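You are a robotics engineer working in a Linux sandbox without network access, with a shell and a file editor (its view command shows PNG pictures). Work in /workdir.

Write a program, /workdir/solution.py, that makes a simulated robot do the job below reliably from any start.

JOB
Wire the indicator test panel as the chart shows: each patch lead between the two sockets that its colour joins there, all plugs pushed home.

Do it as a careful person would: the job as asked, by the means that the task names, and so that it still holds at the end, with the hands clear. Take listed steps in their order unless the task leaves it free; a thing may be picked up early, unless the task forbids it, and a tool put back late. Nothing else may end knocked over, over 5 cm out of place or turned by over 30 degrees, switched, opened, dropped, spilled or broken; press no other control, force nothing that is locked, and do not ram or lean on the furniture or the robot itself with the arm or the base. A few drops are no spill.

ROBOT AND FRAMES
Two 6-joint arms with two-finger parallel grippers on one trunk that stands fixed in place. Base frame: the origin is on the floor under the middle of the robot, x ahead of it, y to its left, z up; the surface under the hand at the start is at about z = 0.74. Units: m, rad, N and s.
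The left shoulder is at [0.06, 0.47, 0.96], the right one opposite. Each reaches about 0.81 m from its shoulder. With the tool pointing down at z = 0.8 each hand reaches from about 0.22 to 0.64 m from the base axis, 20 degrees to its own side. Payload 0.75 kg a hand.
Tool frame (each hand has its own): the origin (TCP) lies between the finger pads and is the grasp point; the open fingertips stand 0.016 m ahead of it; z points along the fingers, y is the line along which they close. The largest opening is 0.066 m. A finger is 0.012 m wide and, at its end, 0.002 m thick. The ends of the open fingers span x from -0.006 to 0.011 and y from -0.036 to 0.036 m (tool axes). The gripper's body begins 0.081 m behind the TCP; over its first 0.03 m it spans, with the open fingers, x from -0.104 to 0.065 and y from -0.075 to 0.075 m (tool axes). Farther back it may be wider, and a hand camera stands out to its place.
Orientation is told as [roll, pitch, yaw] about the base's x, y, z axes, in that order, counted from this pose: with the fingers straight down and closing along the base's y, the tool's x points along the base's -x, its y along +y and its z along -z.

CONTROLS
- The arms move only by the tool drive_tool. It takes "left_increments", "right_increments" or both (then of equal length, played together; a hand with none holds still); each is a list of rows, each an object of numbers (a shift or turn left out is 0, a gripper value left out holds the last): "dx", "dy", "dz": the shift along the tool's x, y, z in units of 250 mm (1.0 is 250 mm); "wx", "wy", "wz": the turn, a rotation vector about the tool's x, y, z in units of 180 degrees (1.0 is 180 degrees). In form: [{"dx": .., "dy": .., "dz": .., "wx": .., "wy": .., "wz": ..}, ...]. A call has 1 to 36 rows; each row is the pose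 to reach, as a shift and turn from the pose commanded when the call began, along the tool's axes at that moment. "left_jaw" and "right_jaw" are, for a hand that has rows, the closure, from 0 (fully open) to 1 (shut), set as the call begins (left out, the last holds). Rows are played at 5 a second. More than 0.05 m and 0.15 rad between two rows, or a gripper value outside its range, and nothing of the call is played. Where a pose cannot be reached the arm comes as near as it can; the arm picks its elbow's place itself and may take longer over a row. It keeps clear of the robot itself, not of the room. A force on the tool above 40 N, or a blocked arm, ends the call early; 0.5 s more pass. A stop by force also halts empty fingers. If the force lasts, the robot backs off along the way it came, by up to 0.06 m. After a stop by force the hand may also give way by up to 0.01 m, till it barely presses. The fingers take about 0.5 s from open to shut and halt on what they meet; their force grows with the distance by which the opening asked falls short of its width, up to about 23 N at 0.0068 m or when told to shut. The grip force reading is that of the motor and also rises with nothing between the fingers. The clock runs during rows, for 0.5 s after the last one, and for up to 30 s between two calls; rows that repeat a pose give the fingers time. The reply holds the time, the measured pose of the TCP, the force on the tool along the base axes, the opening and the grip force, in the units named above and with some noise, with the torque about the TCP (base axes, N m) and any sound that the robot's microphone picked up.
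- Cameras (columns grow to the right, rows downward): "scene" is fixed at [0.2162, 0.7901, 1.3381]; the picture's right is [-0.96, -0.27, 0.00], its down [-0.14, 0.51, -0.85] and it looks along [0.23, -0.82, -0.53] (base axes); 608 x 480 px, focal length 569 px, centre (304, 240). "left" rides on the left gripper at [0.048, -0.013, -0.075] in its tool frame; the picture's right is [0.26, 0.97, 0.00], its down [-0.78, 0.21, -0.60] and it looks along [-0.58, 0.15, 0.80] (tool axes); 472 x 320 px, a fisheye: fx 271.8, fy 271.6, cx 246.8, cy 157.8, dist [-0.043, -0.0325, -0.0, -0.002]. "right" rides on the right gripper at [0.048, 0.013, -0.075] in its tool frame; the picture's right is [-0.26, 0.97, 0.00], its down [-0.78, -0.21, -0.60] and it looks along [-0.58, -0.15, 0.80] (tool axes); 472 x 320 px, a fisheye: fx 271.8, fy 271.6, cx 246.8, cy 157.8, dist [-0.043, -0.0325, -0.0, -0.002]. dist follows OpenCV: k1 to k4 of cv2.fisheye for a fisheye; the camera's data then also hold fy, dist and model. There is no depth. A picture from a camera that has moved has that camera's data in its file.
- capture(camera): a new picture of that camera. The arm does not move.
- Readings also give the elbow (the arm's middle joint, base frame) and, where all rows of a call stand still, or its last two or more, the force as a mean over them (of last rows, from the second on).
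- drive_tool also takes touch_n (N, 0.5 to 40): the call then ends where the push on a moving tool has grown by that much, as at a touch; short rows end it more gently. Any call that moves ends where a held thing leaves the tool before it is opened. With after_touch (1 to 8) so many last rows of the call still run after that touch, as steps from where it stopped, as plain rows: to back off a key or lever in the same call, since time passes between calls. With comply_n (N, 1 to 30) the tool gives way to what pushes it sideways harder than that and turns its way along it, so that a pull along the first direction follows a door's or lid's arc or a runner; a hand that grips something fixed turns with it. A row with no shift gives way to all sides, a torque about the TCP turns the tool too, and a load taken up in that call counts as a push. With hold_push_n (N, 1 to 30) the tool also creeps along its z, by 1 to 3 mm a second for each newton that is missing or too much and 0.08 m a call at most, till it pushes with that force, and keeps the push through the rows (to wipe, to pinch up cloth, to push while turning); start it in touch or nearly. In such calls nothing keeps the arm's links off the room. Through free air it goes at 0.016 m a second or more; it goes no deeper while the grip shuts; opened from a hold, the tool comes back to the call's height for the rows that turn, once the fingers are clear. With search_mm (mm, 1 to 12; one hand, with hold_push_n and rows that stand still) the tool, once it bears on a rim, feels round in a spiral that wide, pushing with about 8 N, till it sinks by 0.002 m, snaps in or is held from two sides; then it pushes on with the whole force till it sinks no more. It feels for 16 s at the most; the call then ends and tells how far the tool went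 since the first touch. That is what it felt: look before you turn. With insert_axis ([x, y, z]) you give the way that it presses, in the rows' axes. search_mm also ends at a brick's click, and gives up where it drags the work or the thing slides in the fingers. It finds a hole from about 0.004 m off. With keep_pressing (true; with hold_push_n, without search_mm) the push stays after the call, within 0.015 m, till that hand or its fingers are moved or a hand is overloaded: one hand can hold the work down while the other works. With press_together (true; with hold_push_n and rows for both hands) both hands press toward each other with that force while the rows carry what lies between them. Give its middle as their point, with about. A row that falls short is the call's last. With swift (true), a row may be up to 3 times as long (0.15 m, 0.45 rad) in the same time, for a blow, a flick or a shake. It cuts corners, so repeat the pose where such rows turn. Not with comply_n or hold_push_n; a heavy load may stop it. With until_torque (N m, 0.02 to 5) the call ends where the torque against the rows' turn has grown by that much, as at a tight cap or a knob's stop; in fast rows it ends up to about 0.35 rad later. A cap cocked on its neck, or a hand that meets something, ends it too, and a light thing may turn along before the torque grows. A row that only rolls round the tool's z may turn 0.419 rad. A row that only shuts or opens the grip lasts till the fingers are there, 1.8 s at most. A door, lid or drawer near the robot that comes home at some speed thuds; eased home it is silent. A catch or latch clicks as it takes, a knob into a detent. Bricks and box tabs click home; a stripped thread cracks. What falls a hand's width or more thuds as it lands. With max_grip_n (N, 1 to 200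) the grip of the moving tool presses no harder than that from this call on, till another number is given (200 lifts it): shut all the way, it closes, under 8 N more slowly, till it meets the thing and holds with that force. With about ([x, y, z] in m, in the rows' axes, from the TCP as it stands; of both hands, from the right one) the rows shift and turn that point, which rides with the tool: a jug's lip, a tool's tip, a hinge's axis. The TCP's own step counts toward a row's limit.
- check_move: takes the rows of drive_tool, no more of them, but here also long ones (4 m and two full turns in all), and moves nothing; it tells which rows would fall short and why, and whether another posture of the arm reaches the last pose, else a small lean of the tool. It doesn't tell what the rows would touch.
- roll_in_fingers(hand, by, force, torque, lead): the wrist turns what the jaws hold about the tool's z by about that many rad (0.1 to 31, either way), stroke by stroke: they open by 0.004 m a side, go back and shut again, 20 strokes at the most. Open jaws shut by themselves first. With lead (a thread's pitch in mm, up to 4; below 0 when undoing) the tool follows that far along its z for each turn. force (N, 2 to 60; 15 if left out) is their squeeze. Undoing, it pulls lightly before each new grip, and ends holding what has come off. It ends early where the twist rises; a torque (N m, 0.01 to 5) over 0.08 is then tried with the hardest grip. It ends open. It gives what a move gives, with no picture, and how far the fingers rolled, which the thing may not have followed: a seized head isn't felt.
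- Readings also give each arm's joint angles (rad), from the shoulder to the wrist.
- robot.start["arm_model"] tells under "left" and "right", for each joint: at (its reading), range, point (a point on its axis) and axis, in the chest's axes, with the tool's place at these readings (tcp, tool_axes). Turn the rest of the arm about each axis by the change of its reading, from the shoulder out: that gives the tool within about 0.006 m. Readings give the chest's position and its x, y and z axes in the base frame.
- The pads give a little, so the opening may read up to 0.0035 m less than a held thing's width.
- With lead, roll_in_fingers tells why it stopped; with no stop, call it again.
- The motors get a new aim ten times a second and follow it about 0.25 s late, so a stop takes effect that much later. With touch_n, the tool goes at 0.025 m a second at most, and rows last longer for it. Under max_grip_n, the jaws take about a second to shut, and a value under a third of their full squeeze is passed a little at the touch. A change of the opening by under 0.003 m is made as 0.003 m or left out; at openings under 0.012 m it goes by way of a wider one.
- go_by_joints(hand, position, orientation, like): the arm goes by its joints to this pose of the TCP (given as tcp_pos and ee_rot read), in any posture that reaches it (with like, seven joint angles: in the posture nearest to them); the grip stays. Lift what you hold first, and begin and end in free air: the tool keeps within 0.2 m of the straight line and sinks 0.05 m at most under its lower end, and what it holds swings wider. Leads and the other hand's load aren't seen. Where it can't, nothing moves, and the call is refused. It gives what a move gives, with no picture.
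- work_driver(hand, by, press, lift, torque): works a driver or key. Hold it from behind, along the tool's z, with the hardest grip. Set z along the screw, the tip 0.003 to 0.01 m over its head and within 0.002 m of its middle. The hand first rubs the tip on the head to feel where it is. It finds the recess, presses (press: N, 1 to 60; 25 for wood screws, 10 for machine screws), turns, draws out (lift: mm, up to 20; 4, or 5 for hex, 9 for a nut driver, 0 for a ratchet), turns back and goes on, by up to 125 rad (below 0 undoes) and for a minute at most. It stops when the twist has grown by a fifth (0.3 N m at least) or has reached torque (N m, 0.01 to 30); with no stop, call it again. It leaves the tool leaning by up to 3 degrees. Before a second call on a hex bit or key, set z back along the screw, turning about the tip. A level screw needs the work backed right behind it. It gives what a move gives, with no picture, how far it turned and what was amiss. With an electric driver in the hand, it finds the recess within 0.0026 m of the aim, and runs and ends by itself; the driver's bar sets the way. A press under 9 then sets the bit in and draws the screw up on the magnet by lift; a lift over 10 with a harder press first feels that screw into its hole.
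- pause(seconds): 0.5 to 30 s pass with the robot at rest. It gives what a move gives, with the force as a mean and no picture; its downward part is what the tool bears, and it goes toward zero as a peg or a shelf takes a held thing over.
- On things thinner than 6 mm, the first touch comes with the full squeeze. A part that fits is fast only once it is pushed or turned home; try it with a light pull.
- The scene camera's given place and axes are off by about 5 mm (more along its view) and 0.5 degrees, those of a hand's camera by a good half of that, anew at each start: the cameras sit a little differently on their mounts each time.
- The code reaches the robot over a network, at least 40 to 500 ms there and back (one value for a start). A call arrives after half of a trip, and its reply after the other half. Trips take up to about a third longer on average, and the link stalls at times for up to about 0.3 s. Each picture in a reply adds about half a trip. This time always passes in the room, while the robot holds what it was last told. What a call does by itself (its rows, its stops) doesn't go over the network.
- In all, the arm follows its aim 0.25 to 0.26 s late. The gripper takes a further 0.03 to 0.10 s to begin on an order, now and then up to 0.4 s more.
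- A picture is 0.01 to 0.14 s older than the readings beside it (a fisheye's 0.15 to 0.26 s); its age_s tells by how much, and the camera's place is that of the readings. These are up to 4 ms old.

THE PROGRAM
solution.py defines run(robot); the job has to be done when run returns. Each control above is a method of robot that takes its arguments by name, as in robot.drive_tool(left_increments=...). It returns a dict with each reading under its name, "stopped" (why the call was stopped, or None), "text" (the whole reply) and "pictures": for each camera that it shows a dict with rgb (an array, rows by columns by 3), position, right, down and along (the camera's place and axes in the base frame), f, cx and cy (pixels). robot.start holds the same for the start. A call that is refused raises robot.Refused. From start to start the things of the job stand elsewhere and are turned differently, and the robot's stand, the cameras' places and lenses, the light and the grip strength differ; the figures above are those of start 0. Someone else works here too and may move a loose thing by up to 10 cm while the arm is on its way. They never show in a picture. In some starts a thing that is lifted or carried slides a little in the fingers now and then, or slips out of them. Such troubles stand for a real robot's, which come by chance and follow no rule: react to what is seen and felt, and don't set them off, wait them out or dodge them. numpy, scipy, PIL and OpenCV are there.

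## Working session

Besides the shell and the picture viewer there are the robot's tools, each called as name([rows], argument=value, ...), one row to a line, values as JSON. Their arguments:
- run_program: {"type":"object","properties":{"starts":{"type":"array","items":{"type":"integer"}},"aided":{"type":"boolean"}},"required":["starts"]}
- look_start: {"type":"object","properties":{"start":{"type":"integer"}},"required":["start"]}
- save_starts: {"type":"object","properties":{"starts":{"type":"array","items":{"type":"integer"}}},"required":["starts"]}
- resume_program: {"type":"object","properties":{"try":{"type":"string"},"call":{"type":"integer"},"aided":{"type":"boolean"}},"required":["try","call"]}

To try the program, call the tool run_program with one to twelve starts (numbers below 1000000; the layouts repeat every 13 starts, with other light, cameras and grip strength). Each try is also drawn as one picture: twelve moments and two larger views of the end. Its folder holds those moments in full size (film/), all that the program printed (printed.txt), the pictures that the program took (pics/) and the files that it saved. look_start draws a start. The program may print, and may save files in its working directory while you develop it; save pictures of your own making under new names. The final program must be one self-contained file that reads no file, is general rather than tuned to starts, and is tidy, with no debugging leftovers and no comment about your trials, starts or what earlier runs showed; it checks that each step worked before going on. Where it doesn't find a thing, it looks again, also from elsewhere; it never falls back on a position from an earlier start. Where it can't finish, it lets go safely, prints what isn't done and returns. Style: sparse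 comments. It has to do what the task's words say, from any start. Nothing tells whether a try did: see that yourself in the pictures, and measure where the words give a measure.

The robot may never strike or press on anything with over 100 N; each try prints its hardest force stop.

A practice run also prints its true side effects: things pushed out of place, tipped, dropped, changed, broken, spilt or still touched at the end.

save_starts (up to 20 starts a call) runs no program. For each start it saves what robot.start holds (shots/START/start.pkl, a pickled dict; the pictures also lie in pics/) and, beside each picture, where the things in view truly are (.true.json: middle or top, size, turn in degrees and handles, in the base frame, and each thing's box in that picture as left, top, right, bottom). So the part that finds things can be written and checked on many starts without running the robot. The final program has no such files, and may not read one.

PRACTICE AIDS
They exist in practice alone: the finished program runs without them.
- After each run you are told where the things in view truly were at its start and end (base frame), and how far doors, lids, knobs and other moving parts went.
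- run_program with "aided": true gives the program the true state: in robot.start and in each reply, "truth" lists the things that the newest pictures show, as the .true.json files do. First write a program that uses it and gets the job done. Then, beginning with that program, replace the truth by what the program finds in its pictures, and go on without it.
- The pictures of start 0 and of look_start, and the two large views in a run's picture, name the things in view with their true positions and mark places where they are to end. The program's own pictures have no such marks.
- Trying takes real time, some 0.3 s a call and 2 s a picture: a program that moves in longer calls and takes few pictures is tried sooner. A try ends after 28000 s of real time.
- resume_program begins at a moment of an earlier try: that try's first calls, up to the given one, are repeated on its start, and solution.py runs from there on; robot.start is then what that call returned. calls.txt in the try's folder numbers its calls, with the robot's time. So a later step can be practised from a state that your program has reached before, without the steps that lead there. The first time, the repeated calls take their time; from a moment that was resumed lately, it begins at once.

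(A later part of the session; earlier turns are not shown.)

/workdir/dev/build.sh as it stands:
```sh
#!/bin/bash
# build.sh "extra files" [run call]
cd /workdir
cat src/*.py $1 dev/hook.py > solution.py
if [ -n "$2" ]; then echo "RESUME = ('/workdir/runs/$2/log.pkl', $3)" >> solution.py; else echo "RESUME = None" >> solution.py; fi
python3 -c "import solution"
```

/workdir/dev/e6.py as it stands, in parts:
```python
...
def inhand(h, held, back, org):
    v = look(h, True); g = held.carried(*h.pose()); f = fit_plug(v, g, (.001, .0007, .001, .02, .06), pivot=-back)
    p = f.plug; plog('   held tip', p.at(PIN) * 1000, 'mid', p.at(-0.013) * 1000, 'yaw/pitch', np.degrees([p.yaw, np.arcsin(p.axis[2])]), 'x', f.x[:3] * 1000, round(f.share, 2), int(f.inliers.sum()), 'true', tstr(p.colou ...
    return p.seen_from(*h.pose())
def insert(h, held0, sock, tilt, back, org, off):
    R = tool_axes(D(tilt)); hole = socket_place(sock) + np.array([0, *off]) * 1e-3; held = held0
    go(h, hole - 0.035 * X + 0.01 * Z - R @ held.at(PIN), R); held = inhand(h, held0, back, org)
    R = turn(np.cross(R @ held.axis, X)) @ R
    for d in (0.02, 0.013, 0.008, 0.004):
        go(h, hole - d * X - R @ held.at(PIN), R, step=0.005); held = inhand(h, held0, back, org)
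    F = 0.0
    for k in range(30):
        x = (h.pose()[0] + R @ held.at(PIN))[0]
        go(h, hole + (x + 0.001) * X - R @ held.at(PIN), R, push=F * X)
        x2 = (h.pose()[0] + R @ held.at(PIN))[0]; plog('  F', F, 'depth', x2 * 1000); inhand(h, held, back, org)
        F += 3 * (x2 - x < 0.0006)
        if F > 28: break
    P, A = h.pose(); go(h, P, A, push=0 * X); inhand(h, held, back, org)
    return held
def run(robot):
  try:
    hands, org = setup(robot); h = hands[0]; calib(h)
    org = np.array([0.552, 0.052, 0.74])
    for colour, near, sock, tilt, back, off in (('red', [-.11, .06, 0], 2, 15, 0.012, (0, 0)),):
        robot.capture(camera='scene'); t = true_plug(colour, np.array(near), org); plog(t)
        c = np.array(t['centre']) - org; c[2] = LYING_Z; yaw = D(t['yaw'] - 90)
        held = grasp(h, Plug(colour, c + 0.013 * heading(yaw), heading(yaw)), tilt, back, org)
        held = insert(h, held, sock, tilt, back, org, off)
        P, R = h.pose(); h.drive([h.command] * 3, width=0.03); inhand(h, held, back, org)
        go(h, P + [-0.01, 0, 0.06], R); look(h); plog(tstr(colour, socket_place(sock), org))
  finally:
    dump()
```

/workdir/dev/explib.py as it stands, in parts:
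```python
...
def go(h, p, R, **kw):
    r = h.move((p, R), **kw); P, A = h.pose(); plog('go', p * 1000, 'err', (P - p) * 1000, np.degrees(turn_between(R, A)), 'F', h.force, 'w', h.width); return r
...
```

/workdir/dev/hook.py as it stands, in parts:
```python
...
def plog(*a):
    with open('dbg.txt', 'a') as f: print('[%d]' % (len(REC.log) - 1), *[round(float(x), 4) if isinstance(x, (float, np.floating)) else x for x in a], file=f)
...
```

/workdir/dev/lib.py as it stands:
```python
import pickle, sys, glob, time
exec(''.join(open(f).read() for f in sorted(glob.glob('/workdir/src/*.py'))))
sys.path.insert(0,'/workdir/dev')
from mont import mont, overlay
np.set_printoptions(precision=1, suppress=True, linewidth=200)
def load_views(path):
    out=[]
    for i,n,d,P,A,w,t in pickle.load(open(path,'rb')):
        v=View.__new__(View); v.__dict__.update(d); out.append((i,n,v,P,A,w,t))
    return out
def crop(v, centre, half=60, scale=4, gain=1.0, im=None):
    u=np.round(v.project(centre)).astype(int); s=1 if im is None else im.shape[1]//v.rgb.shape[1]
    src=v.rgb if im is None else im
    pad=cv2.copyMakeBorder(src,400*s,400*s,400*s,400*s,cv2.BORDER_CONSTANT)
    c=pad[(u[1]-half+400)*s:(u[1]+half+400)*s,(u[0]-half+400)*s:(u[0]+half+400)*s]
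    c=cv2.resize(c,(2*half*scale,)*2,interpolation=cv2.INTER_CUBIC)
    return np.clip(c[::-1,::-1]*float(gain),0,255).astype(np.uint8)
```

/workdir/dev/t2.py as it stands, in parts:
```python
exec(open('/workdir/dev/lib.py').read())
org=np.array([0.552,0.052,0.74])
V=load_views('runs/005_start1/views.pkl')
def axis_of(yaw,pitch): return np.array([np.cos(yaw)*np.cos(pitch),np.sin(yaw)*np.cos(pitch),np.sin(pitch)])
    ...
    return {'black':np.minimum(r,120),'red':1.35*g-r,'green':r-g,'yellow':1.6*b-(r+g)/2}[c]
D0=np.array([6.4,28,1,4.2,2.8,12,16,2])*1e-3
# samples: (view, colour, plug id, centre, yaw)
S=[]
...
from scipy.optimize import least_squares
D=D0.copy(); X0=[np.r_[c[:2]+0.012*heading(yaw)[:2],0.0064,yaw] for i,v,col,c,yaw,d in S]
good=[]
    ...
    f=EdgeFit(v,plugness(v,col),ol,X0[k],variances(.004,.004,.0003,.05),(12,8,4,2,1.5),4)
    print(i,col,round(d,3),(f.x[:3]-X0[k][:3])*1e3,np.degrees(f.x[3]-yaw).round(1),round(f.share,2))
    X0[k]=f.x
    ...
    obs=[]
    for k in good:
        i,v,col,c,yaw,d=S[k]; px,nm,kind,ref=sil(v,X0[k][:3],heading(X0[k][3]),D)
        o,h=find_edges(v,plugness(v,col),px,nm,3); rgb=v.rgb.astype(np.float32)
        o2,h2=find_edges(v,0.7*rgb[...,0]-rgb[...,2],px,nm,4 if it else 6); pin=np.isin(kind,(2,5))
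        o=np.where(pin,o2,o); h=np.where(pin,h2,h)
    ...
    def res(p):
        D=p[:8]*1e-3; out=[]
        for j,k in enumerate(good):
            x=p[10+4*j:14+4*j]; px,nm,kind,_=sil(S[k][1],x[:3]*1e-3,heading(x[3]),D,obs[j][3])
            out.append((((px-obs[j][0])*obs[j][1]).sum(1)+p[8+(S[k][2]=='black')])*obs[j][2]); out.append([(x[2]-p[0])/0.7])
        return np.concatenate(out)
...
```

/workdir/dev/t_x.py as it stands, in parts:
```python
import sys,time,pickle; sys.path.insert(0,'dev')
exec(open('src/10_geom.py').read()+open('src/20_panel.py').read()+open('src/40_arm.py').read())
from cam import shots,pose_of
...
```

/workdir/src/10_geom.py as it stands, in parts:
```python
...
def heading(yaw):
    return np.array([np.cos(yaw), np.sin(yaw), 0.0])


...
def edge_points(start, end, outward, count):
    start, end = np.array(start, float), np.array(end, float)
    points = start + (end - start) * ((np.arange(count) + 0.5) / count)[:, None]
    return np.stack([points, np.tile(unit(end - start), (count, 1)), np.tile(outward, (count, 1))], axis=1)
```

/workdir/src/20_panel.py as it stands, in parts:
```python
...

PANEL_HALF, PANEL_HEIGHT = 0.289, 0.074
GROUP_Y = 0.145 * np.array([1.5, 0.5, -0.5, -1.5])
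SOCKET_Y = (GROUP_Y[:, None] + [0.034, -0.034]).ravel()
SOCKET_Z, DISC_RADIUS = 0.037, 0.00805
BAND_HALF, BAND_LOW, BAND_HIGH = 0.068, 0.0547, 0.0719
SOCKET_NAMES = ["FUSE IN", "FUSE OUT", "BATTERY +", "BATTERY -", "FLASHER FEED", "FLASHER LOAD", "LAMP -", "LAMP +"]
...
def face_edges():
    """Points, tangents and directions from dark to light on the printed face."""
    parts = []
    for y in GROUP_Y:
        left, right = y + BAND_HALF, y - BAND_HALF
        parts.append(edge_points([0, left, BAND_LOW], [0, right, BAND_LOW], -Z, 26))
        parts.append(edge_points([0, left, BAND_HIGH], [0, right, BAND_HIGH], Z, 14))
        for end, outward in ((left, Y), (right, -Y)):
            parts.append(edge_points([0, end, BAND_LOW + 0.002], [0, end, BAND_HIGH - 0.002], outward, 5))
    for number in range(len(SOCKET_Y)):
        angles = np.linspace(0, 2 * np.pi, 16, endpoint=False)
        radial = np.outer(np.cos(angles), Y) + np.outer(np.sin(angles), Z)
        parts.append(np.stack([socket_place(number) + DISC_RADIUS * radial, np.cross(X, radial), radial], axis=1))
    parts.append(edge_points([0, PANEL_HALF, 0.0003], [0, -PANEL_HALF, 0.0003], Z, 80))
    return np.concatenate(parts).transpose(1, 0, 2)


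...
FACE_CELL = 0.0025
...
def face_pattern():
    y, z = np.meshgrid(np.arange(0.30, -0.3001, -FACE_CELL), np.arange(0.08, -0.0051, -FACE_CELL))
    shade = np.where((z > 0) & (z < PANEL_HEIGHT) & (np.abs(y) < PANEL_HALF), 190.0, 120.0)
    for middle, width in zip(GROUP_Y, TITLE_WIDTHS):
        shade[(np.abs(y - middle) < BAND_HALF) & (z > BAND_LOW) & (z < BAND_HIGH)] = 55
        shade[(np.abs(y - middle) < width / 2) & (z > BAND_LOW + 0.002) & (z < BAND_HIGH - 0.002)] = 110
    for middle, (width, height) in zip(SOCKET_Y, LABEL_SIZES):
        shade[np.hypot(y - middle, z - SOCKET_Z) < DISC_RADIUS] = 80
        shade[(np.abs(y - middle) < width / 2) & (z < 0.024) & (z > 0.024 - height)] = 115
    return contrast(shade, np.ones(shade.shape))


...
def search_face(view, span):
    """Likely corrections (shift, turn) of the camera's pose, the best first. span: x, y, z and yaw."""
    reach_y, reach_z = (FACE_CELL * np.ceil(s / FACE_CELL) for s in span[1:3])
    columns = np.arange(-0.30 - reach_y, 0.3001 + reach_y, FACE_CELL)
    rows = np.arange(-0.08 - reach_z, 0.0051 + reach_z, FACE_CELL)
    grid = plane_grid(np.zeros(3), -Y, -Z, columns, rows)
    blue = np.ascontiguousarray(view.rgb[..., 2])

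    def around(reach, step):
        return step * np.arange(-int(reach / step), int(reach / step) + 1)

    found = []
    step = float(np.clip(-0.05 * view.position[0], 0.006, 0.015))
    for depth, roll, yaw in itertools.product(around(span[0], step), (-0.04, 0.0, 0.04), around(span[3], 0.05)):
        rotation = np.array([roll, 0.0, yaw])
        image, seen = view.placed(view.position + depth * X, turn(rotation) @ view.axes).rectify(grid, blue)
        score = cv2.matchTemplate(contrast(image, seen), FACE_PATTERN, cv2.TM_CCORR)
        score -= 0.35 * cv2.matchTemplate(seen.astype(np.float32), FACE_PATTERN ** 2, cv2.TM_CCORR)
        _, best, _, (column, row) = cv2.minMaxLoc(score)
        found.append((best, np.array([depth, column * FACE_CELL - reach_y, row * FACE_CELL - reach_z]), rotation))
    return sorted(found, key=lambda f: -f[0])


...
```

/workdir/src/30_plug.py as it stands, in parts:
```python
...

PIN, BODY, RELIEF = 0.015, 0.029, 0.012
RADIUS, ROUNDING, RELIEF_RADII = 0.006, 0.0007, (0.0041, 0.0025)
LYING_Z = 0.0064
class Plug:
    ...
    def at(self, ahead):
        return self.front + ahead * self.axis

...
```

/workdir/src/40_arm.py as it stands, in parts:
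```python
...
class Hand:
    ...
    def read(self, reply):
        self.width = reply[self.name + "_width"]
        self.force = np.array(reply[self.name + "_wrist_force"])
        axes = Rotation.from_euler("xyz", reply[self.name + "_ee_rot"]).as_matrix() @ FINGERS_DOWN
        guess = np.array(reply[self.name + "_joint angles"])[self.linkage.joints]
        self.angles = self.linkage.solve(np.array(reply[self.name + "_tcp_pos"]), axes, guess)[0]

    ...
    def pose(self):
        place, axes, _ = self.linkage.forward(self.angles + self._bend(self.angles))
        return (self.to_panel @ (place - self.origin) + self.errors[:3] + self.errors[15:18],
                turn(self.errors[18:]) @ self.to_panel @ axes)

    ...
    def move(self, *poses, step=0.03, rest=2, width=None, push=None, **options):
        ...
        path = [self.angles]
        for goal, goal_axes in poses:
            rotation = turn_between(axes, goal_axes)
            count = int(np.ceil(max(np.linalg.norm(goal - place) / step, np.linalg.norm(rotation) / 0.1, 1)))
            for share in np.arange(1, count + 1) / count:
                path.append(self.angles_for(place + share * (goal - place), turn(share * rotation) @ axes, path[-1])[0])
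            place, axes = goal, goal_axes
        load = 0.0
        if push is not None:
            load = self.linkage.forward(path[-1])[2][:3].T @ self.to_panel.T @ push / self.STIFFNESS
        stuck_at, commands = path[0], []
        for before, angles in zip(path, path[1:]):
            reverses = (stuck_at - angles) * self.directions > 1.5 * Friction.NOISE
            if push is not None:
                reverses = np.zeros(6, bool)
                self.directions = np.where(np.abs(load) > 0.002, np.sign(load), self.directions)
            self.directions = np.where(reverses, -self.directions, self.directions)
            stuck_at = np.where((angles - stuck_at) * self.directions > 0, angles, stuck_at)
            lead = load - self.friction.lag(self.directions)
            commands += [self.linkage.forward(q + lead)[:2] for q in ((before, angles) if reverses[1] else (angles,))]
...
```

```bash
cd /workdir && R=$(ls -d runs/* | tail -1); echo $R; sed -n '/^\[32\]/,$p' $R/dbg.txt | sed -e 's/array(//g' | cut -c1-175
```

```text
runs/008_start1
[32]    held tip [ -3.8 106.6  37.6] mid [-31.8 106.5  37.4] yaw/pitch [0.2 0.3] x [-0.2 -0.4 -0.6] 0.94 30 true ([-28., 110.,  38.]), 90.0, 90)
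[33] go [-30.5 106.8  48. ] err [-0.9 -0.2 -0.2] [-0.1 -0.   0. ] F [-14.5   8.5   2.8] w 0.0114
[33]   F 0.0 depth -3.7042
[34]    held tip [ -3.6 106.2  36.9] mid [-31.6 106.1  36.7] yaw/pitch [0.3 0.4] x [ 0.1  0.  -0.1] 0.91 29 true ([-28., 110.,  37.]), 90.0, 90)
[35] go [-30.3 106.8  48. ] err [-1.1 -0.7  0.3] [-0.1  0.2  0. ] F [-11.2   3.8  -4.9] w 0.0114
[35]   F 3.0 depth -3.7235
[36]    held tip [ -3.6 105.8  37.7] mid [-31.6 105.8  37.5] yaw/pitch [-0.   0.5] x [ 0.1  0.  -0.1] 0.94 29 true ([-28., 109.,  38.]), 90.0, 90)
[37] go [-30.3 106.8  48. ] err [ 2.3 -0.5  3.5] [-0.2 -0.3  0.1] F [-5.4  0.5 -6.8] w 0.0114
[37]   F 6.0 depth -0.2979
[38]    held tip [ -0.  105.8  40.5] mid [-28.  105.8  40.5] yaw/pitch [-0.1  0.1] x [-0.1 -0.  -0.2] 0.87 27 true ([-24., 109.,  41.]), 90.0, 89)
[39] go [-26.7 106.8  48. ] err [ 1.2 -0.7  6.3] [-0.2 -0.5  0.1] F [-17.7   8.8  -6.4] w 0.0114
[39]   F 6.0 depth 2.1055
[40]    held tip [  1.5 106.2  40.3] mid [-26.4 106.   42.4] yaw/pitch [ 0.4 -4.3] x [-0.5  0.1 -1.1] 0.87 27 true ([-23., 109.,  42.]), 90.0, 84)
[41] go [-24.6 106.8  48. ] err [-0.6 -0.5  6.2] [-0.2 -0.3  0. ] F [-18.8   9.   -4.8] w 0.0114
[41]   F 6.0 depth 2.3767
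[42]    held tip [  1.6 105.8  40.4] mid [-26.3 106.   42.4] yaw/pitch [-0.3 -4.2] x [-0.6 -0.  -1.2] 0.94 29 true ([-23., 109.,  42.]), 90.0, 84)
[43] go [-24.5 106.8  48. ] err [-0.6 -0.6  7.7] [-0.2 -0.3 -0.1] F [-25.6  13.5  -7. ] w 0.0113
[43]   F 9.0 depth 2.5994
[44]    held tip [  1.9 106.2  44.9] mid [-26.1 106.1  43.9] yaw/pitch [0.2 2.2] x [-1.1  0.1 -0.8] 0.45 14 true ([-23., 109.,  42.]), 90.0, 84)
[45] go [-23.7 106.8  48. ] err [-0.5 -0.5  8.1] [-0.2 -0.3 -0.2] F [-25.5  12.9  -5. ] w 0.0112
[45]   F 12.0 depth 3.4897
[46]    held tip [  3.3 106.   46. ] mid [-24.7 106.   45.4] yaw/pitch [-0.   1.2] x [-0.6 -0.  -0.2] 0.39 12 true ([-23., 109.,  42.]), 90.0, 84)
[47] STOPPED stopped in row 3 (left hand): the held thing left the tool; the commanded pose is now the measured one
[47] go [-22.8 106.8  48. ] err [13.8  3.4 18. ] [-0.7 -2.5  0.2] F [-7.4  4.7 -0.7] w 0.0
[47]   F 15.0 depth 18.6605
[48]    held tip [ 19.4 109.6  55.8] mid [ -8.6 109.4  54.5] yaw/pitch [0.4 2.6] x [0. 0. 0.] 0.0 0 true ([-23., 109.,  39.]), 91.0, 93)
[49] STOPPED stopped in row 3 (left hand): the force on the tool passed its limit at 40 N (the readings are from after the stop); the commanded pose is now the measured one
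[49] TEXT ['stops so far: 1, the hardest at 40 N']
[49] go [ -7.7 106.8  48. ] err [-1.3  1.3 17.6] [-0.5 -1.   0.5] F [ 6.9 -5.8  1.3] w 0.0
[49]   F 15.0 depth 18.6314
[50]    held tip [ 19.  107.2  55.4] mid [ -8.9 106.8  54.8] yaw/pitch [0.7 1.2] x [-0.  -0.5 -0. ] 0.24 5 true ([-23., 109.,  39.]), 91.0, 93)
[51] STOPPED stopped in row 3 (left hand): the force on the tool passed its limit at 40 N (the readings are from after the stop); the commanded pose is now the measured one
[51] TEXT ['stops so far: 2, the hardest at 40 N']
[51] go [ -7.8 106.8  48. ] err [-1.2  0.7 17.6] [-0.5 -1.1  0.4] F [-9.7  5.9 -0.4] w 0.0
[51]   F 18.0 depth 18.7048
[52]    held tip [ 19.2 107.4  55.2] mid [ -8.8 107.   54.4] yaw/pitch [0.9 1.7] x [ 0.2  0.1 -0.1] 0.19 4 true ([-23., 109.,  39.]), 91.0, 93)
[53] STOPPED stopped in row 3 (left hand): the force on the tool passed its limit at 40 N (the readings are from after the stop); the commanded pose is now the measured one
[53] TEXT ['stops so far: 3, the hardest at 40 N']
[53] go [ -7.8 106.8  48. ] err [-0.9  0.2 17.2] [-0.5 -1.1  0.4] F [-8.1  6.1 -0.3] w 0.0
[53]   F 21.0 depth 18.939
[54]    held tip [ 19.  106.9  54.9] mid [ -9.  106.7  54.3] yaw/pitch [0.4 1.2] x [-0.   0.1  0. ] 0.19 4 true ([-23., 109.,  39.]), 91.0, 93)
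[55] STOPPED stopped in row 3 (left hand): the force on the tool passed its limit at 40 N (the readings are from after the stop); the commanded pose is now the measured one
[55] TEXT ['stops so far: 4, the hardest at 40 N']
[55] go [ -7.8 106.8  48. ] err [-1.2 -0.2 17.2] [-0.5 -1.   0.4] F [-7.9  5.4 -1.1] w 0.0
[55]   F 24.0 depth 18.6542
[56]    held tip [ 18.9 106.3  54.8] mid [ -9.1 106.2  54.5] yaw/pitch [0.2 0.6] x [-0.2  0.1  0.1] 0.24 5 true ([-23., 109.,  39.]), 91.0, 93)
[57] STOPPED stopped in row 3 (left hand): the force on the tool passed its limit at 41 N (the readings are from after the stop); the commanded pose is now the measured one
[57] TEXT ['stops so far: 5, the hardest at 41 N']
[57] go [ -7.8 106.8  48. ] err [-1.5 -0.8 17.2] [-0.5 -0.9  0.3] F [-7.   4.9  0.2] w 0.0
[57]   F 27.0 depth 18.4095
[58]    held tip [ 18.7 105.7  54.6] mid [ -9.3 105.9  54.6] yaw/pitch [-0.3  0. ] x [-0.3  0.4  0.2] 0.24 5 true ([-23., 109.,  39.]), 91.0, 93)
[59] TEXT ['stops so far: 5, the hardest at 41 N']
[59] go [ -8.8 105.9  65.5] err [-0.3 -0.7  0.5] [-0.4  0.1 -0. ] F [-9.4  5.1 -4.5] w 0.0
[60]    held tip [ 18.9 105.6  55.4] mid [ -9.1 105.5  55.2] yaw/pitch [0.1 0.4] x [-0.1  0.6  0.1] 0.05 1 true ([-23., 109.,  39.]), 91.0, 93)
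[61] TEXT ['stops so far: 5, the hardest at 41 N']
[62]    held tip [ 18.8 105.9  55.5] mid [ -9.2 105.9  55.8] yaw/pitch [-0.1 -0.6] x [-0.4  0.3 -0.6] 0.18 9 true ([-23., 109.,  39.]), 91.0, 93)
[63] TEXT ['stops so far: 5, the hardest at 41 N']
[63] go [-18.7 105.4 126.2] err [ 0.8  0.6 -5. ] [ 0.1  0.3 -0. ] F [ 3.7 -2.6 -5.3] w 0.03
[64] look True corr [ 0.1 -0.7  0.4] [ 0.2  0.4 -0. ] sd [0.2 0.2 0.1] (246, 0.99, 1.1)
[64] ([-23., 109.,  39.]), 91.0, 93)
```

```bash
cd /workdir && python3 - <<'EOF'
s=open('/workdir/dev/t2.py').read()
s=s.replace("org=np.array([0.552,0.052,0.74])\nV=load_views('runs/005_start1/views.pkl')","""org=np.array([0.552,0.055,0.74])
V=load_views('runs/005_start1/views.pkl')+load_views('runs/007_start1/views.pkl')
DZ=float(sys.argv[1])*1e-3
for i,n,v,P,A,w,t in V: v.position=v.position+[0,0,DZ]""")
s=s.replace("    print(i,col,round(d,3)","    0 and print(i,col,round(d,3)")
s=s.replace("D0=np.array([6.4,28,1,4.2,2.8,12,16,2])*1e-3","D0=np.array([6.2,30,0.7,4.2,2.6,10,16,1.8])*1e-3")
s=s.replace("c[:2]+0.012*heading","c[:2]+0.012*heading")
s=s.replace("out.append([(x[2]-p[0])/0.7])","out.append([(x[2]-6.4)/0.7,p[5]-10,(p[8]-0.1)/0.3,(p[9]-0.1)/0.3])")
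s=s.replace("ims=[]\n","""for k in good:
    i,v,col,c,yaw,d=S[k]; print(i,col,round(d,3),(X0[k][:3]-0.012*heading(X0[k][3])-c)*1e3, c*1e3, round(np.degrees(yaw)))
ims=[]
""")
open('/workdir/dev/t2b.py','w').write(s)
EOF
python3 dev/t2b.py 3 | tail -32
```

```text
[6.15, 28.98, -0.01, 4.18, 2.75, 10.0, 15.62, 1.57, 0.08, 0.11] 0.1291969978261292
[6.15, 28.95, -0.02, 4.19, 2.76, 10.0, 15.63, 1.58, 0.08, 0.11] 0.12979888643250126
[6.15, 28.95, -0.02, 4.19, 2.76, 10.0, 15.64, 1.57, 0.08, 0.11] 0.12915125933210472
11 red 0.18 [0.9 0.7 0.1] [-105.    5.    6.] 11
14 black 0.15 [ 1.2 -0.3  0.3] [-52. 250.   6.] -30
18 black 0.123 [ 1.3 -0.4  0.5] [-52. 250.   6.] -30
20 black 0.106 [ 1.4 -0.1  0.5] [-52. 250.   6.] -30
26 black 0.143 [ 1.6 -0.1 -1.8] [-78. 204.   7.] -30
67 red 0.155 [ 0.5  0.7 -0.7] [-115.   57.    7.] 13
71 red 0.12 [ 0.8  0.9 -0.8] [-115.   57.    7.] 13
73 red 0.104 [ 0.8  0.8 -0.8] [-115.   58.    7.] 13
79 red 0.143 [ 0.8  1.  -1. ] [-105.    5.    7.] 11
88 black 0.146 [0.4 0.2 0.6] [-25. 188.   6.] -30
104 black 0.133 [0.2 0.4 0.5] [-23. 188.   6.] -39
115 red 0.107 [0.4 0.2 0. ] [-33. 250.   7.] 15
117 red 0.169 [ 0.7  0.3 -0.6] [-33. 250.   7.] 15
117 black 0.182 [ 0.6 -0.   0.5] [-23. 187.   6.] -41
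24 black 0.167 [ 0.8 -1.1 -0.1] [-78. 205.   6.] -30
26 black 0.154 [ 1.2  0.3 -1.5] [-78. 205.   6.] -30
46 red 0.122 [0.1 0.2 0.2] [-35. 100.   7.] -5
48 red 0.179 [ 0.3  0.2 -0.5] [-35. 100.   7.] -5
48 black 0.199 [ 0.4 -0.6  0.2] [-78. 205.   6.] -30
51 black 0.142 [ 0.9 -0.5  0.5] [-52. 250.   6.] -30
53 black 0.121 [ 0.8 -0.3  0.4] [-52. 250.   6.] -30
88 black 0.162 [ 0.7 -0.4 -0.4] [-39. 247.   7.] -25
90 black 0.121 [ 0.8  0.5 -0.7] [-76. 203.   7.] -24
98 red 0.167 [ 0.7  0.2 -0.7] [-35. 100.   7.] -5
100 red 0.151 [ 0.6  0.5 -0.5] [-35. 100.   7.] -5
100 black 0.146 [ 0.6 -0.6 -0.6] [-39. 247.   7.] -25
106 red 0.141 [ 0.4  0.4 -0.5] [-35. 100.   7.] -5
106 black 0.138 [ 0.4 -0.6 -0.5] [-39. 247.   7.] -25
122 black 0.189 [ 0.  -0.  -0.5] [-38. 247.   7.] -22
```

```bash
cd /workdir && python3 - <<'EOF'
s=open('src/20_panel.py').read()
s=s.replace("PANEL_HALF, PANEL_HEIGHT = 0.289, 0.074","PANEL_HALF, FACE_LOW, FACE_HIGH = 0.289, 0.0033, 0.077")
s=s.replace("SOCKET_Z, DISC_RADIUS = 0.037,","SOCKET_Z, DISC_RADIUS = 0.04,")
s=s.replace("0.068, 0.0547, 0.0719","0.068, 0.0577, 0.0749")
s=s.replace("edge_points([0, PANEL_HALF, 0.0003], [0, -PANEL_HALF, 0.0003], Z, 80)","edge_points([0, PANEL_HALF, FACE_LOW], [0, -PANEL_HALF, FACE_LOW], Z, 80)")
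s=s.replace("np.arange(0.08, -0.0051, -FACE_CELL))","np.arange(0.083, -0.0021, -FACE_CELL))")
s=s.replace("(z > 0) & (z < PANEL_HEIGHT)","(z > FACE_LOW) & (z < FACE_HIGH)")
s=s.replace("(z < 0.024) & (z > 0.024 - height)","(z < 0.027) & (z > 0.027 - height)")
s=s.replace("np.arange(-0.08 - reach_z, 0.0051 + reach_z, FACE_CELL)","np.arange(-0.083 - reach_z, 0.0021 + reach_z, FACE_CELL)")
open('src/20_panel.py','w').write(s)
s=open('src/30_plug.py').read()
s=s.replace("0.015, 0.029, 0.012","0.016, 0.029, 0.011").replace("0.006, 0.0007, (0.0041, 0.0025)","0.0062, 0.0003, (0.0042, 0.0026)")
open('src/30_plug.py','w').write(s)
s=open('src/40_arm.py').read()
s=s.replace('''            if push is not None:
                reverses = np.zeros(6, bool)
                self.directions = np.where(np.abs(load) > 0.002, np.sign(load), self.directions)
''','''            reverses &= push is None
''')
open('src/40_arm.py','w').write(s)
s=open('dev/e6.py').read()
a=s.index('    for d in (0.02'); b=s.index('    P, A = h.pose(); go(h, P, A, push')
s=s[:a]+'''    for d in (0.018, 0.011, 0.006, 0.002):
        go(h, hole - d * X - R @ held.at(PIN), R, step=0.005); held = inhand(h, held0, back, org)
    F = 0.0; trim = 0.0; stalls = 0
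    for k in range(30):
        x = (h.pose()[0] + R @ held.at(PIN))[0]
        r = go(h, hole + (x + 0.002) * X + trim * Z - R @ held.at(PIN), R, push=F * X)
        tip = h.pose()[0] + R @ held.at(PIN); x2 = tip[0]; plog('  F', F, 'depth', x2 * 1000, 'off', (tip - hole)[1:] * 1000, 'trim', trim * 1000); inhand(h, held, back, org)
        trim += 0.7 * (hole[2] - tip[2])
        F += 2.5 * (x2 - x < 0.0008)
        if F > 26 or r['stopped'] or h.width < 0.01 or (F > 10 and x2 < 0.001) or x2 > 0.019: break
'''+s[b:]
s=s.replace("-0.013","-0.012").replace("c + 0.013","c + 0.012").replace("[0.552, 0.052, 0.74]","[0.552, 0.055, 0.74]")
s=s.replace("('red', [-.11, .06, 0], 2, 15, 0.012, (0, 0)),)","('red', [-.11, .06, 0], 2, 15, 0.012, (0, 0)), ('black', [-.05, .25, 0], 0, 15, 0.012, (0, 1.0)), ('black', [-.08, .2, 0], 1, 20, 0.016, (1.5, 0)))")
open('dev/e6.py','w').write(s)
EOF
dev/build.sh "dev/explib.py dev/e6.py"
```

```text
(no output)
```

run_program(starts=[1], aided=true)

```text
start 1: the program ran to its end; ended at 214 s after 200 calls; force stops 2, the hardest at 40 N; side effects: none; picture: runs/009_start1/film.png
truly, at the start (base frame, m): red patch lead middle [0.313, 0.061, 0.742]; red banana plug middle [0.438, 0.111, 0.746], turned 101.0 degrees; red banana plug middle [0.447, 0.06, 0.746], turned 101.0 degrees; yellow patch lead middle [0.296, -0.15, 0.743]; yellow banana plug middle [0.41, -0.08, 0.746], turned 109.0 degrees; yellow banana plug middle [0.429, -0.128, 0.746], turned 111.0 degrees; black patch lead middle [0.372, 0.348, 0.742]; black banana plug middle [0.5, 0.305, 0.746], turned 60.0 degrees; black banana plug middle [0.474, 0.26, 0.746], turned 60.0 degrees; green patch lead middle [0.362, -0.095, 0.742]; green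 banana plug middle [0.479, -0.028, 0.746], turned 109.0 degrees; green banana plug middle [0.496, -0.077, 0.746], turned 109.0 degrees
truly, at the end (base frame, m): red patch lead middle [0.378, 0.149, 0.75]; red banana plug middle [0.538, 0.161, 0.78], turned 90.0 degrees; red banana plug middle [0.456, 0.051, 0.747], turned 73.0 degrees; yellow patch lead middle [0.296, -0.15, 0.743]; yellow banana plug middle [0.41, -0.08, 0.746], turned 109.0 degrees; yellow banana plug middle [0.429, -0.128, 0.746], turned 111.0 degrees; black patch lead middle [0.41, 0.279, 0.759]; black banana plug middle [0.54, 0.306, 0.78], turned 90.0 degrees; black banana plug middle [0.54, 0.238, 0.78], turned 90.0 degrees; green patch lead middle [0.362, -0.095, 0.742]; green banana plug middle [0.479, -0.028, 0.746], turned 109.0 degrees; green banana plug middle [0.496, -0.077, 0.746], turned 109.0 degrees; carton leaflet middle [0.616, 0.055, 0.518], turned -90.0 degrees
```

```bash
cd /workdir && R=$(ls -d runs/* | tail -1); echo $R; sed -n '/^\[19\]/,$p' $R/dbg.txt | sed -e 's/array(//g' | cut -c1-175 | head -75
```

```text
runs/009_start1
[19] go [-113.9   56.4   19.5] err [ 0.8 -0.4  0.2] [ 0.2 -0.1  0. ] F [-4.1  4.3  4.2] w 0.0341
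[20] go [-113.9   56.4   17.5] err [ 0.1 -0.8 -1.9] [ 0.1  0.1 -0. ] F [-6.2  6.9  2.5] w 0.0341
[21] grip 0.0114 [-9.2  0.8 11.8] [-1.   0.   0.3]
[22] go [-113.9   56.4   58.5] err [-0.2  0.2 -3.3] [ 0.2 -0.1  0.3] F [ 3.4 -2.8 -6.5] w 0.0114
[23] go [-63.  106.5  59. ] err [-0.8  0.5  0.8] [-0.1  0.3  0.3] F [ 8.9 -7.8 -4.1] w 0.0114
[24]    held tip [-36.9 106.5  51.5] mid [-64.9 106.5  51.3] yaw/pitch [-0.1  0.4] x [-0.1 -0.1 -0.7] 1.0 30 true ([-64., 107.,  51.]), 90.0, 90)
[25] go [-45.7 106.6  49.8] err [-0.4  0.7 -1.5] [ 0.   0.1 -0.1] F [-10.6   6.4   2.7] w 0.0114
[26]    held tip [-18.  107.   38.6] mid [-46.  107.   38.8] yaw/pitch [-0.1 -0.4] x [-0.2 -0.1 -0.6] 1.0 30 true ([-45., 107.,  38.]), 90.0, 90)
[27] go [-38.6 106.6  49.8] err [ 0.2 -0.5 -0.3] [ 0.1  0.1 -0. ] F [-11.3   7.9   2.1] w 0.0114
[28]    held tip [-11.  106.2  40. ] mid [-39.  106.2  40. ] yaw/pitch [ 0.1 -0.1] x [-0.2 -0.1 -0.6] 1.0 30 true ([-38., 106.,  39.]), 90.0, 90)
[29] go [-33.6 106.6  49.8] err [-1.   0.3 -0.5] [-0.   0.  -0.1] F [-10.8   7.3   1.6] w 0.0114
[30]    held tip [ -6.7 106.8  39.9] mid [-34.7 106.8  39.9] yaw/pitch [-0. -0.] x [-0.2 -0.1 -0.6] 1.0 30 true ([-34., 107.,  39.]), 90.0, 89)
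[31] go [-29.7 106.6  49.7] err [-0.5 -0.1 -0.9] [-0.1 -0.1 -0.1] F [-12.5   7.4   2. ] w 0.0114
[32]    held tip [ -2.  106.4  39.4] mid [-30.  106.4  39.6] yaw/pitch [ 0.  -0.3] x [-0.3 -0.2 -0.6] 1.0 30 true ([-29., 107.,  38.]), 90.0, 90)
[33] go [-27.6 106.6  49.9] err [-0.7  0.1 -0.4] [-0.1  0.  -0.1] F [-13.    8.2   1.9] w 0.0114
[33]   F 0.0 depth -0.7004 off [ 0.1 -0.4] trim 0.0
[34]    held tip [ -0.6 106.6  39.9] mid [-28.6 106.6  39.9] yaw/pitch [-0.   0.1] x [ 0.2  0.  -0.1] 1.0 30 true ([-28., 107.,  39.]), 90.0, 89)
[35] go [-26.3 106.6  50.1] err [-1.8 -0.2 -0.2] [0.1 0.2 0.1] F [-14.6   9.3   2.4] w 0.0114
[35]   F 0.0 depth -0.5375 off [-0.2  0. ] trim 0.2825
[36]    held tip [ -0.4 106.2  40. ] mid [-28.4 106.1  40.2] yaw/pitch [ 0.2 -0.4] x [ 0.1  0.  -0.1] 1.0 30 true ([-27., 107.,  39.]), 90.0, 89)
[37] go [-26.  106.6  50.1] err [-0.1 -0.6  0.7] [ 0.1 -0.1 -0.1] F [-7.7  3.9  1.4] w 0.0114
[37]   F 2.5 depth 1.455 off [-0.6  1. ] trim 0.2593
[38]    held tip [  1.9 106.1  41.5] mid [-26.1 106.2  41.2] yaw/pitch [-0.1  0.5] x [ 0.2  0.  -0.2] 1.0 31 true ([-25., 107.,  40.]), 90.0, 90)
[39] go [-23.8 106.6  49.4] err [ 0.1 -0.5  1.2] [ 0.  -0.1 -0.1] F [-16.6  10.6   3.9] w 0.0114
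[39]   F 2.5 depth 3.7967 off [-0.5  0.8] trim -0.4196
[40]    held tip [  3.8 106.   41.3] mid [-24.2 106.1  41.1] yaw/pitch [-0.1  0.3] x [ 0.1  0.  -0.1] 1.0 31 true ([-23., 106.,  40.]), 90.0, 90)
[41] go [-21.9 106.6  48.9] err [-1.3 -0.6  1.9] [ 0.  0. -0.] F [-19.8  11.2   5.3] w 0.0114
[41]   F 2.5 depth 4.321 off [-0.6  0.9] trim -0.987
[42]    held tip [  4.8 105.9  41.5] mid [-23.2 106.   41.2] yaw/pitch [-0.1  0.6] x [ 0.2 -0.  -0.1] 1.0 31 true ([-22., 106.,  40.]), 90.0, 90)
[43] go [-20.9 106.6  48.2] err [ 0.3 -0.2  2.7] [-0.2 -0.1 -0.3] F [-16.1   7.6   3.1] w 0.0114
[43]   F 5.0 depth 6.8673 off [-0.2  1.1] trim -1.648
[44]    held tip [  7.3 106.2  41.7] mid [-20.7 106.3  41.3] yaw/pitch [-0.2  0.9] x [ 0.2  0.  -0.1] 0.94 29 true ([-20., 107.,  40.]), 90.0, 90)
[45] go [-18.4 106.6  47.4] err [-0.6 -0.4  3.3] [-0.3 -0.3 -0.2] F [-21.6  12.1   4.4] w 0.0114
[45]   F 5.0 depth 8.4875 off [-0.4  0.9] trim -2.4169
[46]    held tip [  8.9 106.   41.5] mid [-19.1 106.1  41.2] yaw/pitch [-0.1  0.6] x [ 0.1 -0.  -0. ] 0.97 30 true ([-18., 106.,  40.]), 90.0, 90)
[47] go [-16.7 106.6  46.8] err [-1.8 -0.5  3.6] [-0.2 -0.1 -0.1] F [-25.1  13.3   6.5] w 0.0114
[47]   F 5.0 depth 8.9926 off [-0.5  0.5] trim -3.0653
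[48]    held tip [  9.3 106.   41.4] mid [-18.7 105.9  40.9] yaw/pitch [0.2 1. ] x [ 0.1 -0.  -0. ] 0.97 30 true ([-18., 106.,  40.]), 91.0, 90)
[49] go [-16.3 106.6  46.4] err [-2.1 -0.6  4. ] [-0.1  0.1 -0.1] F [-24.8  10.5   6.8] w 0.0114
[49]   F 7.5 depth 9.1626 off [-0.6  0.5] trim -3.4298
[50]    held tip [  9.4 106.3  41.5] mid [-18.6 106.   40.8] yaw/pitch [0.5 1.4] x [ 0.   0.1 -0.1] 1.0 32 true ([-17., 106.,  40.]), 91.0, 91)
[51] go [-16.2 106.6  46.1] err [-1.9 -0.4  4.4] [-0.   0.3  0.1] F [-31.1  15.9   7.4] w 0.0114
[51]   F 10.0 depth 9.4619 off [-0.4  0.6] trim -3.8063
[52]    held tip [  9.6 106.4  41.5] mid [-18.4 106.1  40.6] yaw/pitch [0.7 1.9] x [ 0.1  0.1 -0.2] 1.0 32 true ([-17., 106.,  40.]), 91.0, 91)
[53] go [-15.9 106.6  45.6] err [-2.  -0.6  4.8] [-0.   0.3  0. ] F [-32.7  15.4   6.7] w 0.0114
[53]   F 12.5 depth 9.6392 off [-0.6  0.6] trim -4.2129
[54]    held tip [  9.6 106.2  41.7] mid [-18.4 105.9  40.6] yaw/pitch [0.5 2.1] x [-0.1  0.  -0.1] 1.0 32 true ([-17., 106.,  40.]), 91.0, 91)
[55] go [-15.8 106.6  45.2] err [-1.6 -0.7  5. ] [0.1 0.2 0. ] F [-27.6  11.4   6.2] w 0.0114
[55]   F 15.0 depth 10.176 off [-0.7  0.4] trim -4.6412
[56]    held tip [  9.9 106.2  41.8] mid [-18.1 106.   40.6] yaw/pitch [0.3 2.4] x [-0.4  0.   0. ] 1.0 31 true ([-17., 106.,  39.]), 91.0, 91)
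[57] go [-15.3 106.6  45. ] err [-1.1 -0.6  5. ] [ 0.1 -0.  -0.1] F [-30.3  11.4   4.9] w 0.0114
[57]   F 17.5 depth 11.2057 off [-0.6  0.1] trim -4.8982
[58]    held tip [ 10.6 106.4  41.5] mid [-17.4 106.2  40.2] yaw/pitch [0.5 2.5] x [-0.8  0.2 -0.4] 0.94 29 true ([-17., 106.,  40.]), 91.0, 91)
[59] go [-14.1 106.6  44.9] err [-1.8 -0.3  5.2] [ 0.1 -0.1  0. ] F [-30.6  12.5   5.1] w 0.0114
[59]   F 17.5 depth 11.6866 off [-0.3  0.2] trim -4.9535
[60]    held tip [ 10.8 106.3  41.6] mid [-17.2 106.1  40.2] yaw/pitch [0.4 2.8] x [-1.1  0.2 -0.4] 1.0 31 true ([-16., 106.,  40.]), 91.0, 91)
[61] go [-13.6 106.6  44.7] err [-0.3 -0.6  5.5] [ 0.1 -0.2  0. ] F [-34.8  14.2   2.9] w 0.0117
[61]   F 20.0 depth 13.6146 off [-0.6  0.4] trim -5.1119
[62]    held tip [ 11.8 106.2  41.6] mid [-16.2 106.1  40. ] yaw/pitch [0.2 3.3] x [-2.3  0.2 -0.6] 0.97 32 true ([-16., 106.,  40.]), 91.0, 91)
[63] STOPPED stopped in row 3 (left hand): the force on the tool passed its limit at 40 N (the readings are from after the stop); the commanded pose is now the measured one
[63] TEXT ['stops so far: 1, the hardest at 40 N']
[63] go [-11.4 106.6  44.5] err [-0.1  0.   5.9] [ 0.2 -0.4 -0.2] F [-6.4  4.5  3.2] w 0.0116
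[63]   F 20.0 depth 16.0375 off [0.  0.6] trim -5.3743
[64]    held tip [ 13.8 106.2  41.4] mid [-14.1 106.3  39.9] yaw/pitch [-0.3  3. ] x [-2.5  0.2 -0.8] 1.0 33 true ([-14., 106.,  40.]), 90.0, 91)
[65] TEXT ['stops so far: 1, the hardest at 40 N']
[65] go [-11.3 106.3  50.4] err [ 0.1 -0.1  0.2] [-0.1 -0.  -0. ] F [-16.9  11.2   5.9] w 0.0116
[66]    held tip [ 13.9 106.3  41.5] mid [-14.1 106.3  39.9] yaw/pitch [-0.2  3.3] x [-2.5  0.2 -0.8] 1.0 33 true ([-14., 106.,  40.]), 90.0, 90)
[67] TEXT ['stops so far: 1, the hardest at 40 N']
[68]    held tip [ 14.7 106.4  40. ] mid [-13.3 106.5  38.6] yaw/pitch [-0.2  2.8] x [-1.1 -0.1  1.6] 0.86 44 true ([-14., 106.,  40.]), 90.0, 90)
[69] TEXT ['stops so far: 1, the hardest at 40 N']
[69] go [-21.2 106.2 110.4] err [ 0.2  0.1 -4.9] [-0.   0.2  0.1] F [13.2 -9.6 -3.9] w 0.0296
[70] look True corr [ 0.2 -0.1  0.1] [0.2 0.5 0. ] sd [0.1 0.2 0.1] (218, 0.97, 1.3)
[70] ([-14., 106.,  40.]), 90.0, 90)
[71] {'name': 'black banana plug', 'centre': [0.5, 0.305, 0.746], 'size': [0.013, 0.013, 0.056], 'yaw': 60.0, 'tilt': 90, 'foot_top_z': [0.74, 0.753]}
[72] TEXT ['stops so far: 1, the hardest at 40 N']
```

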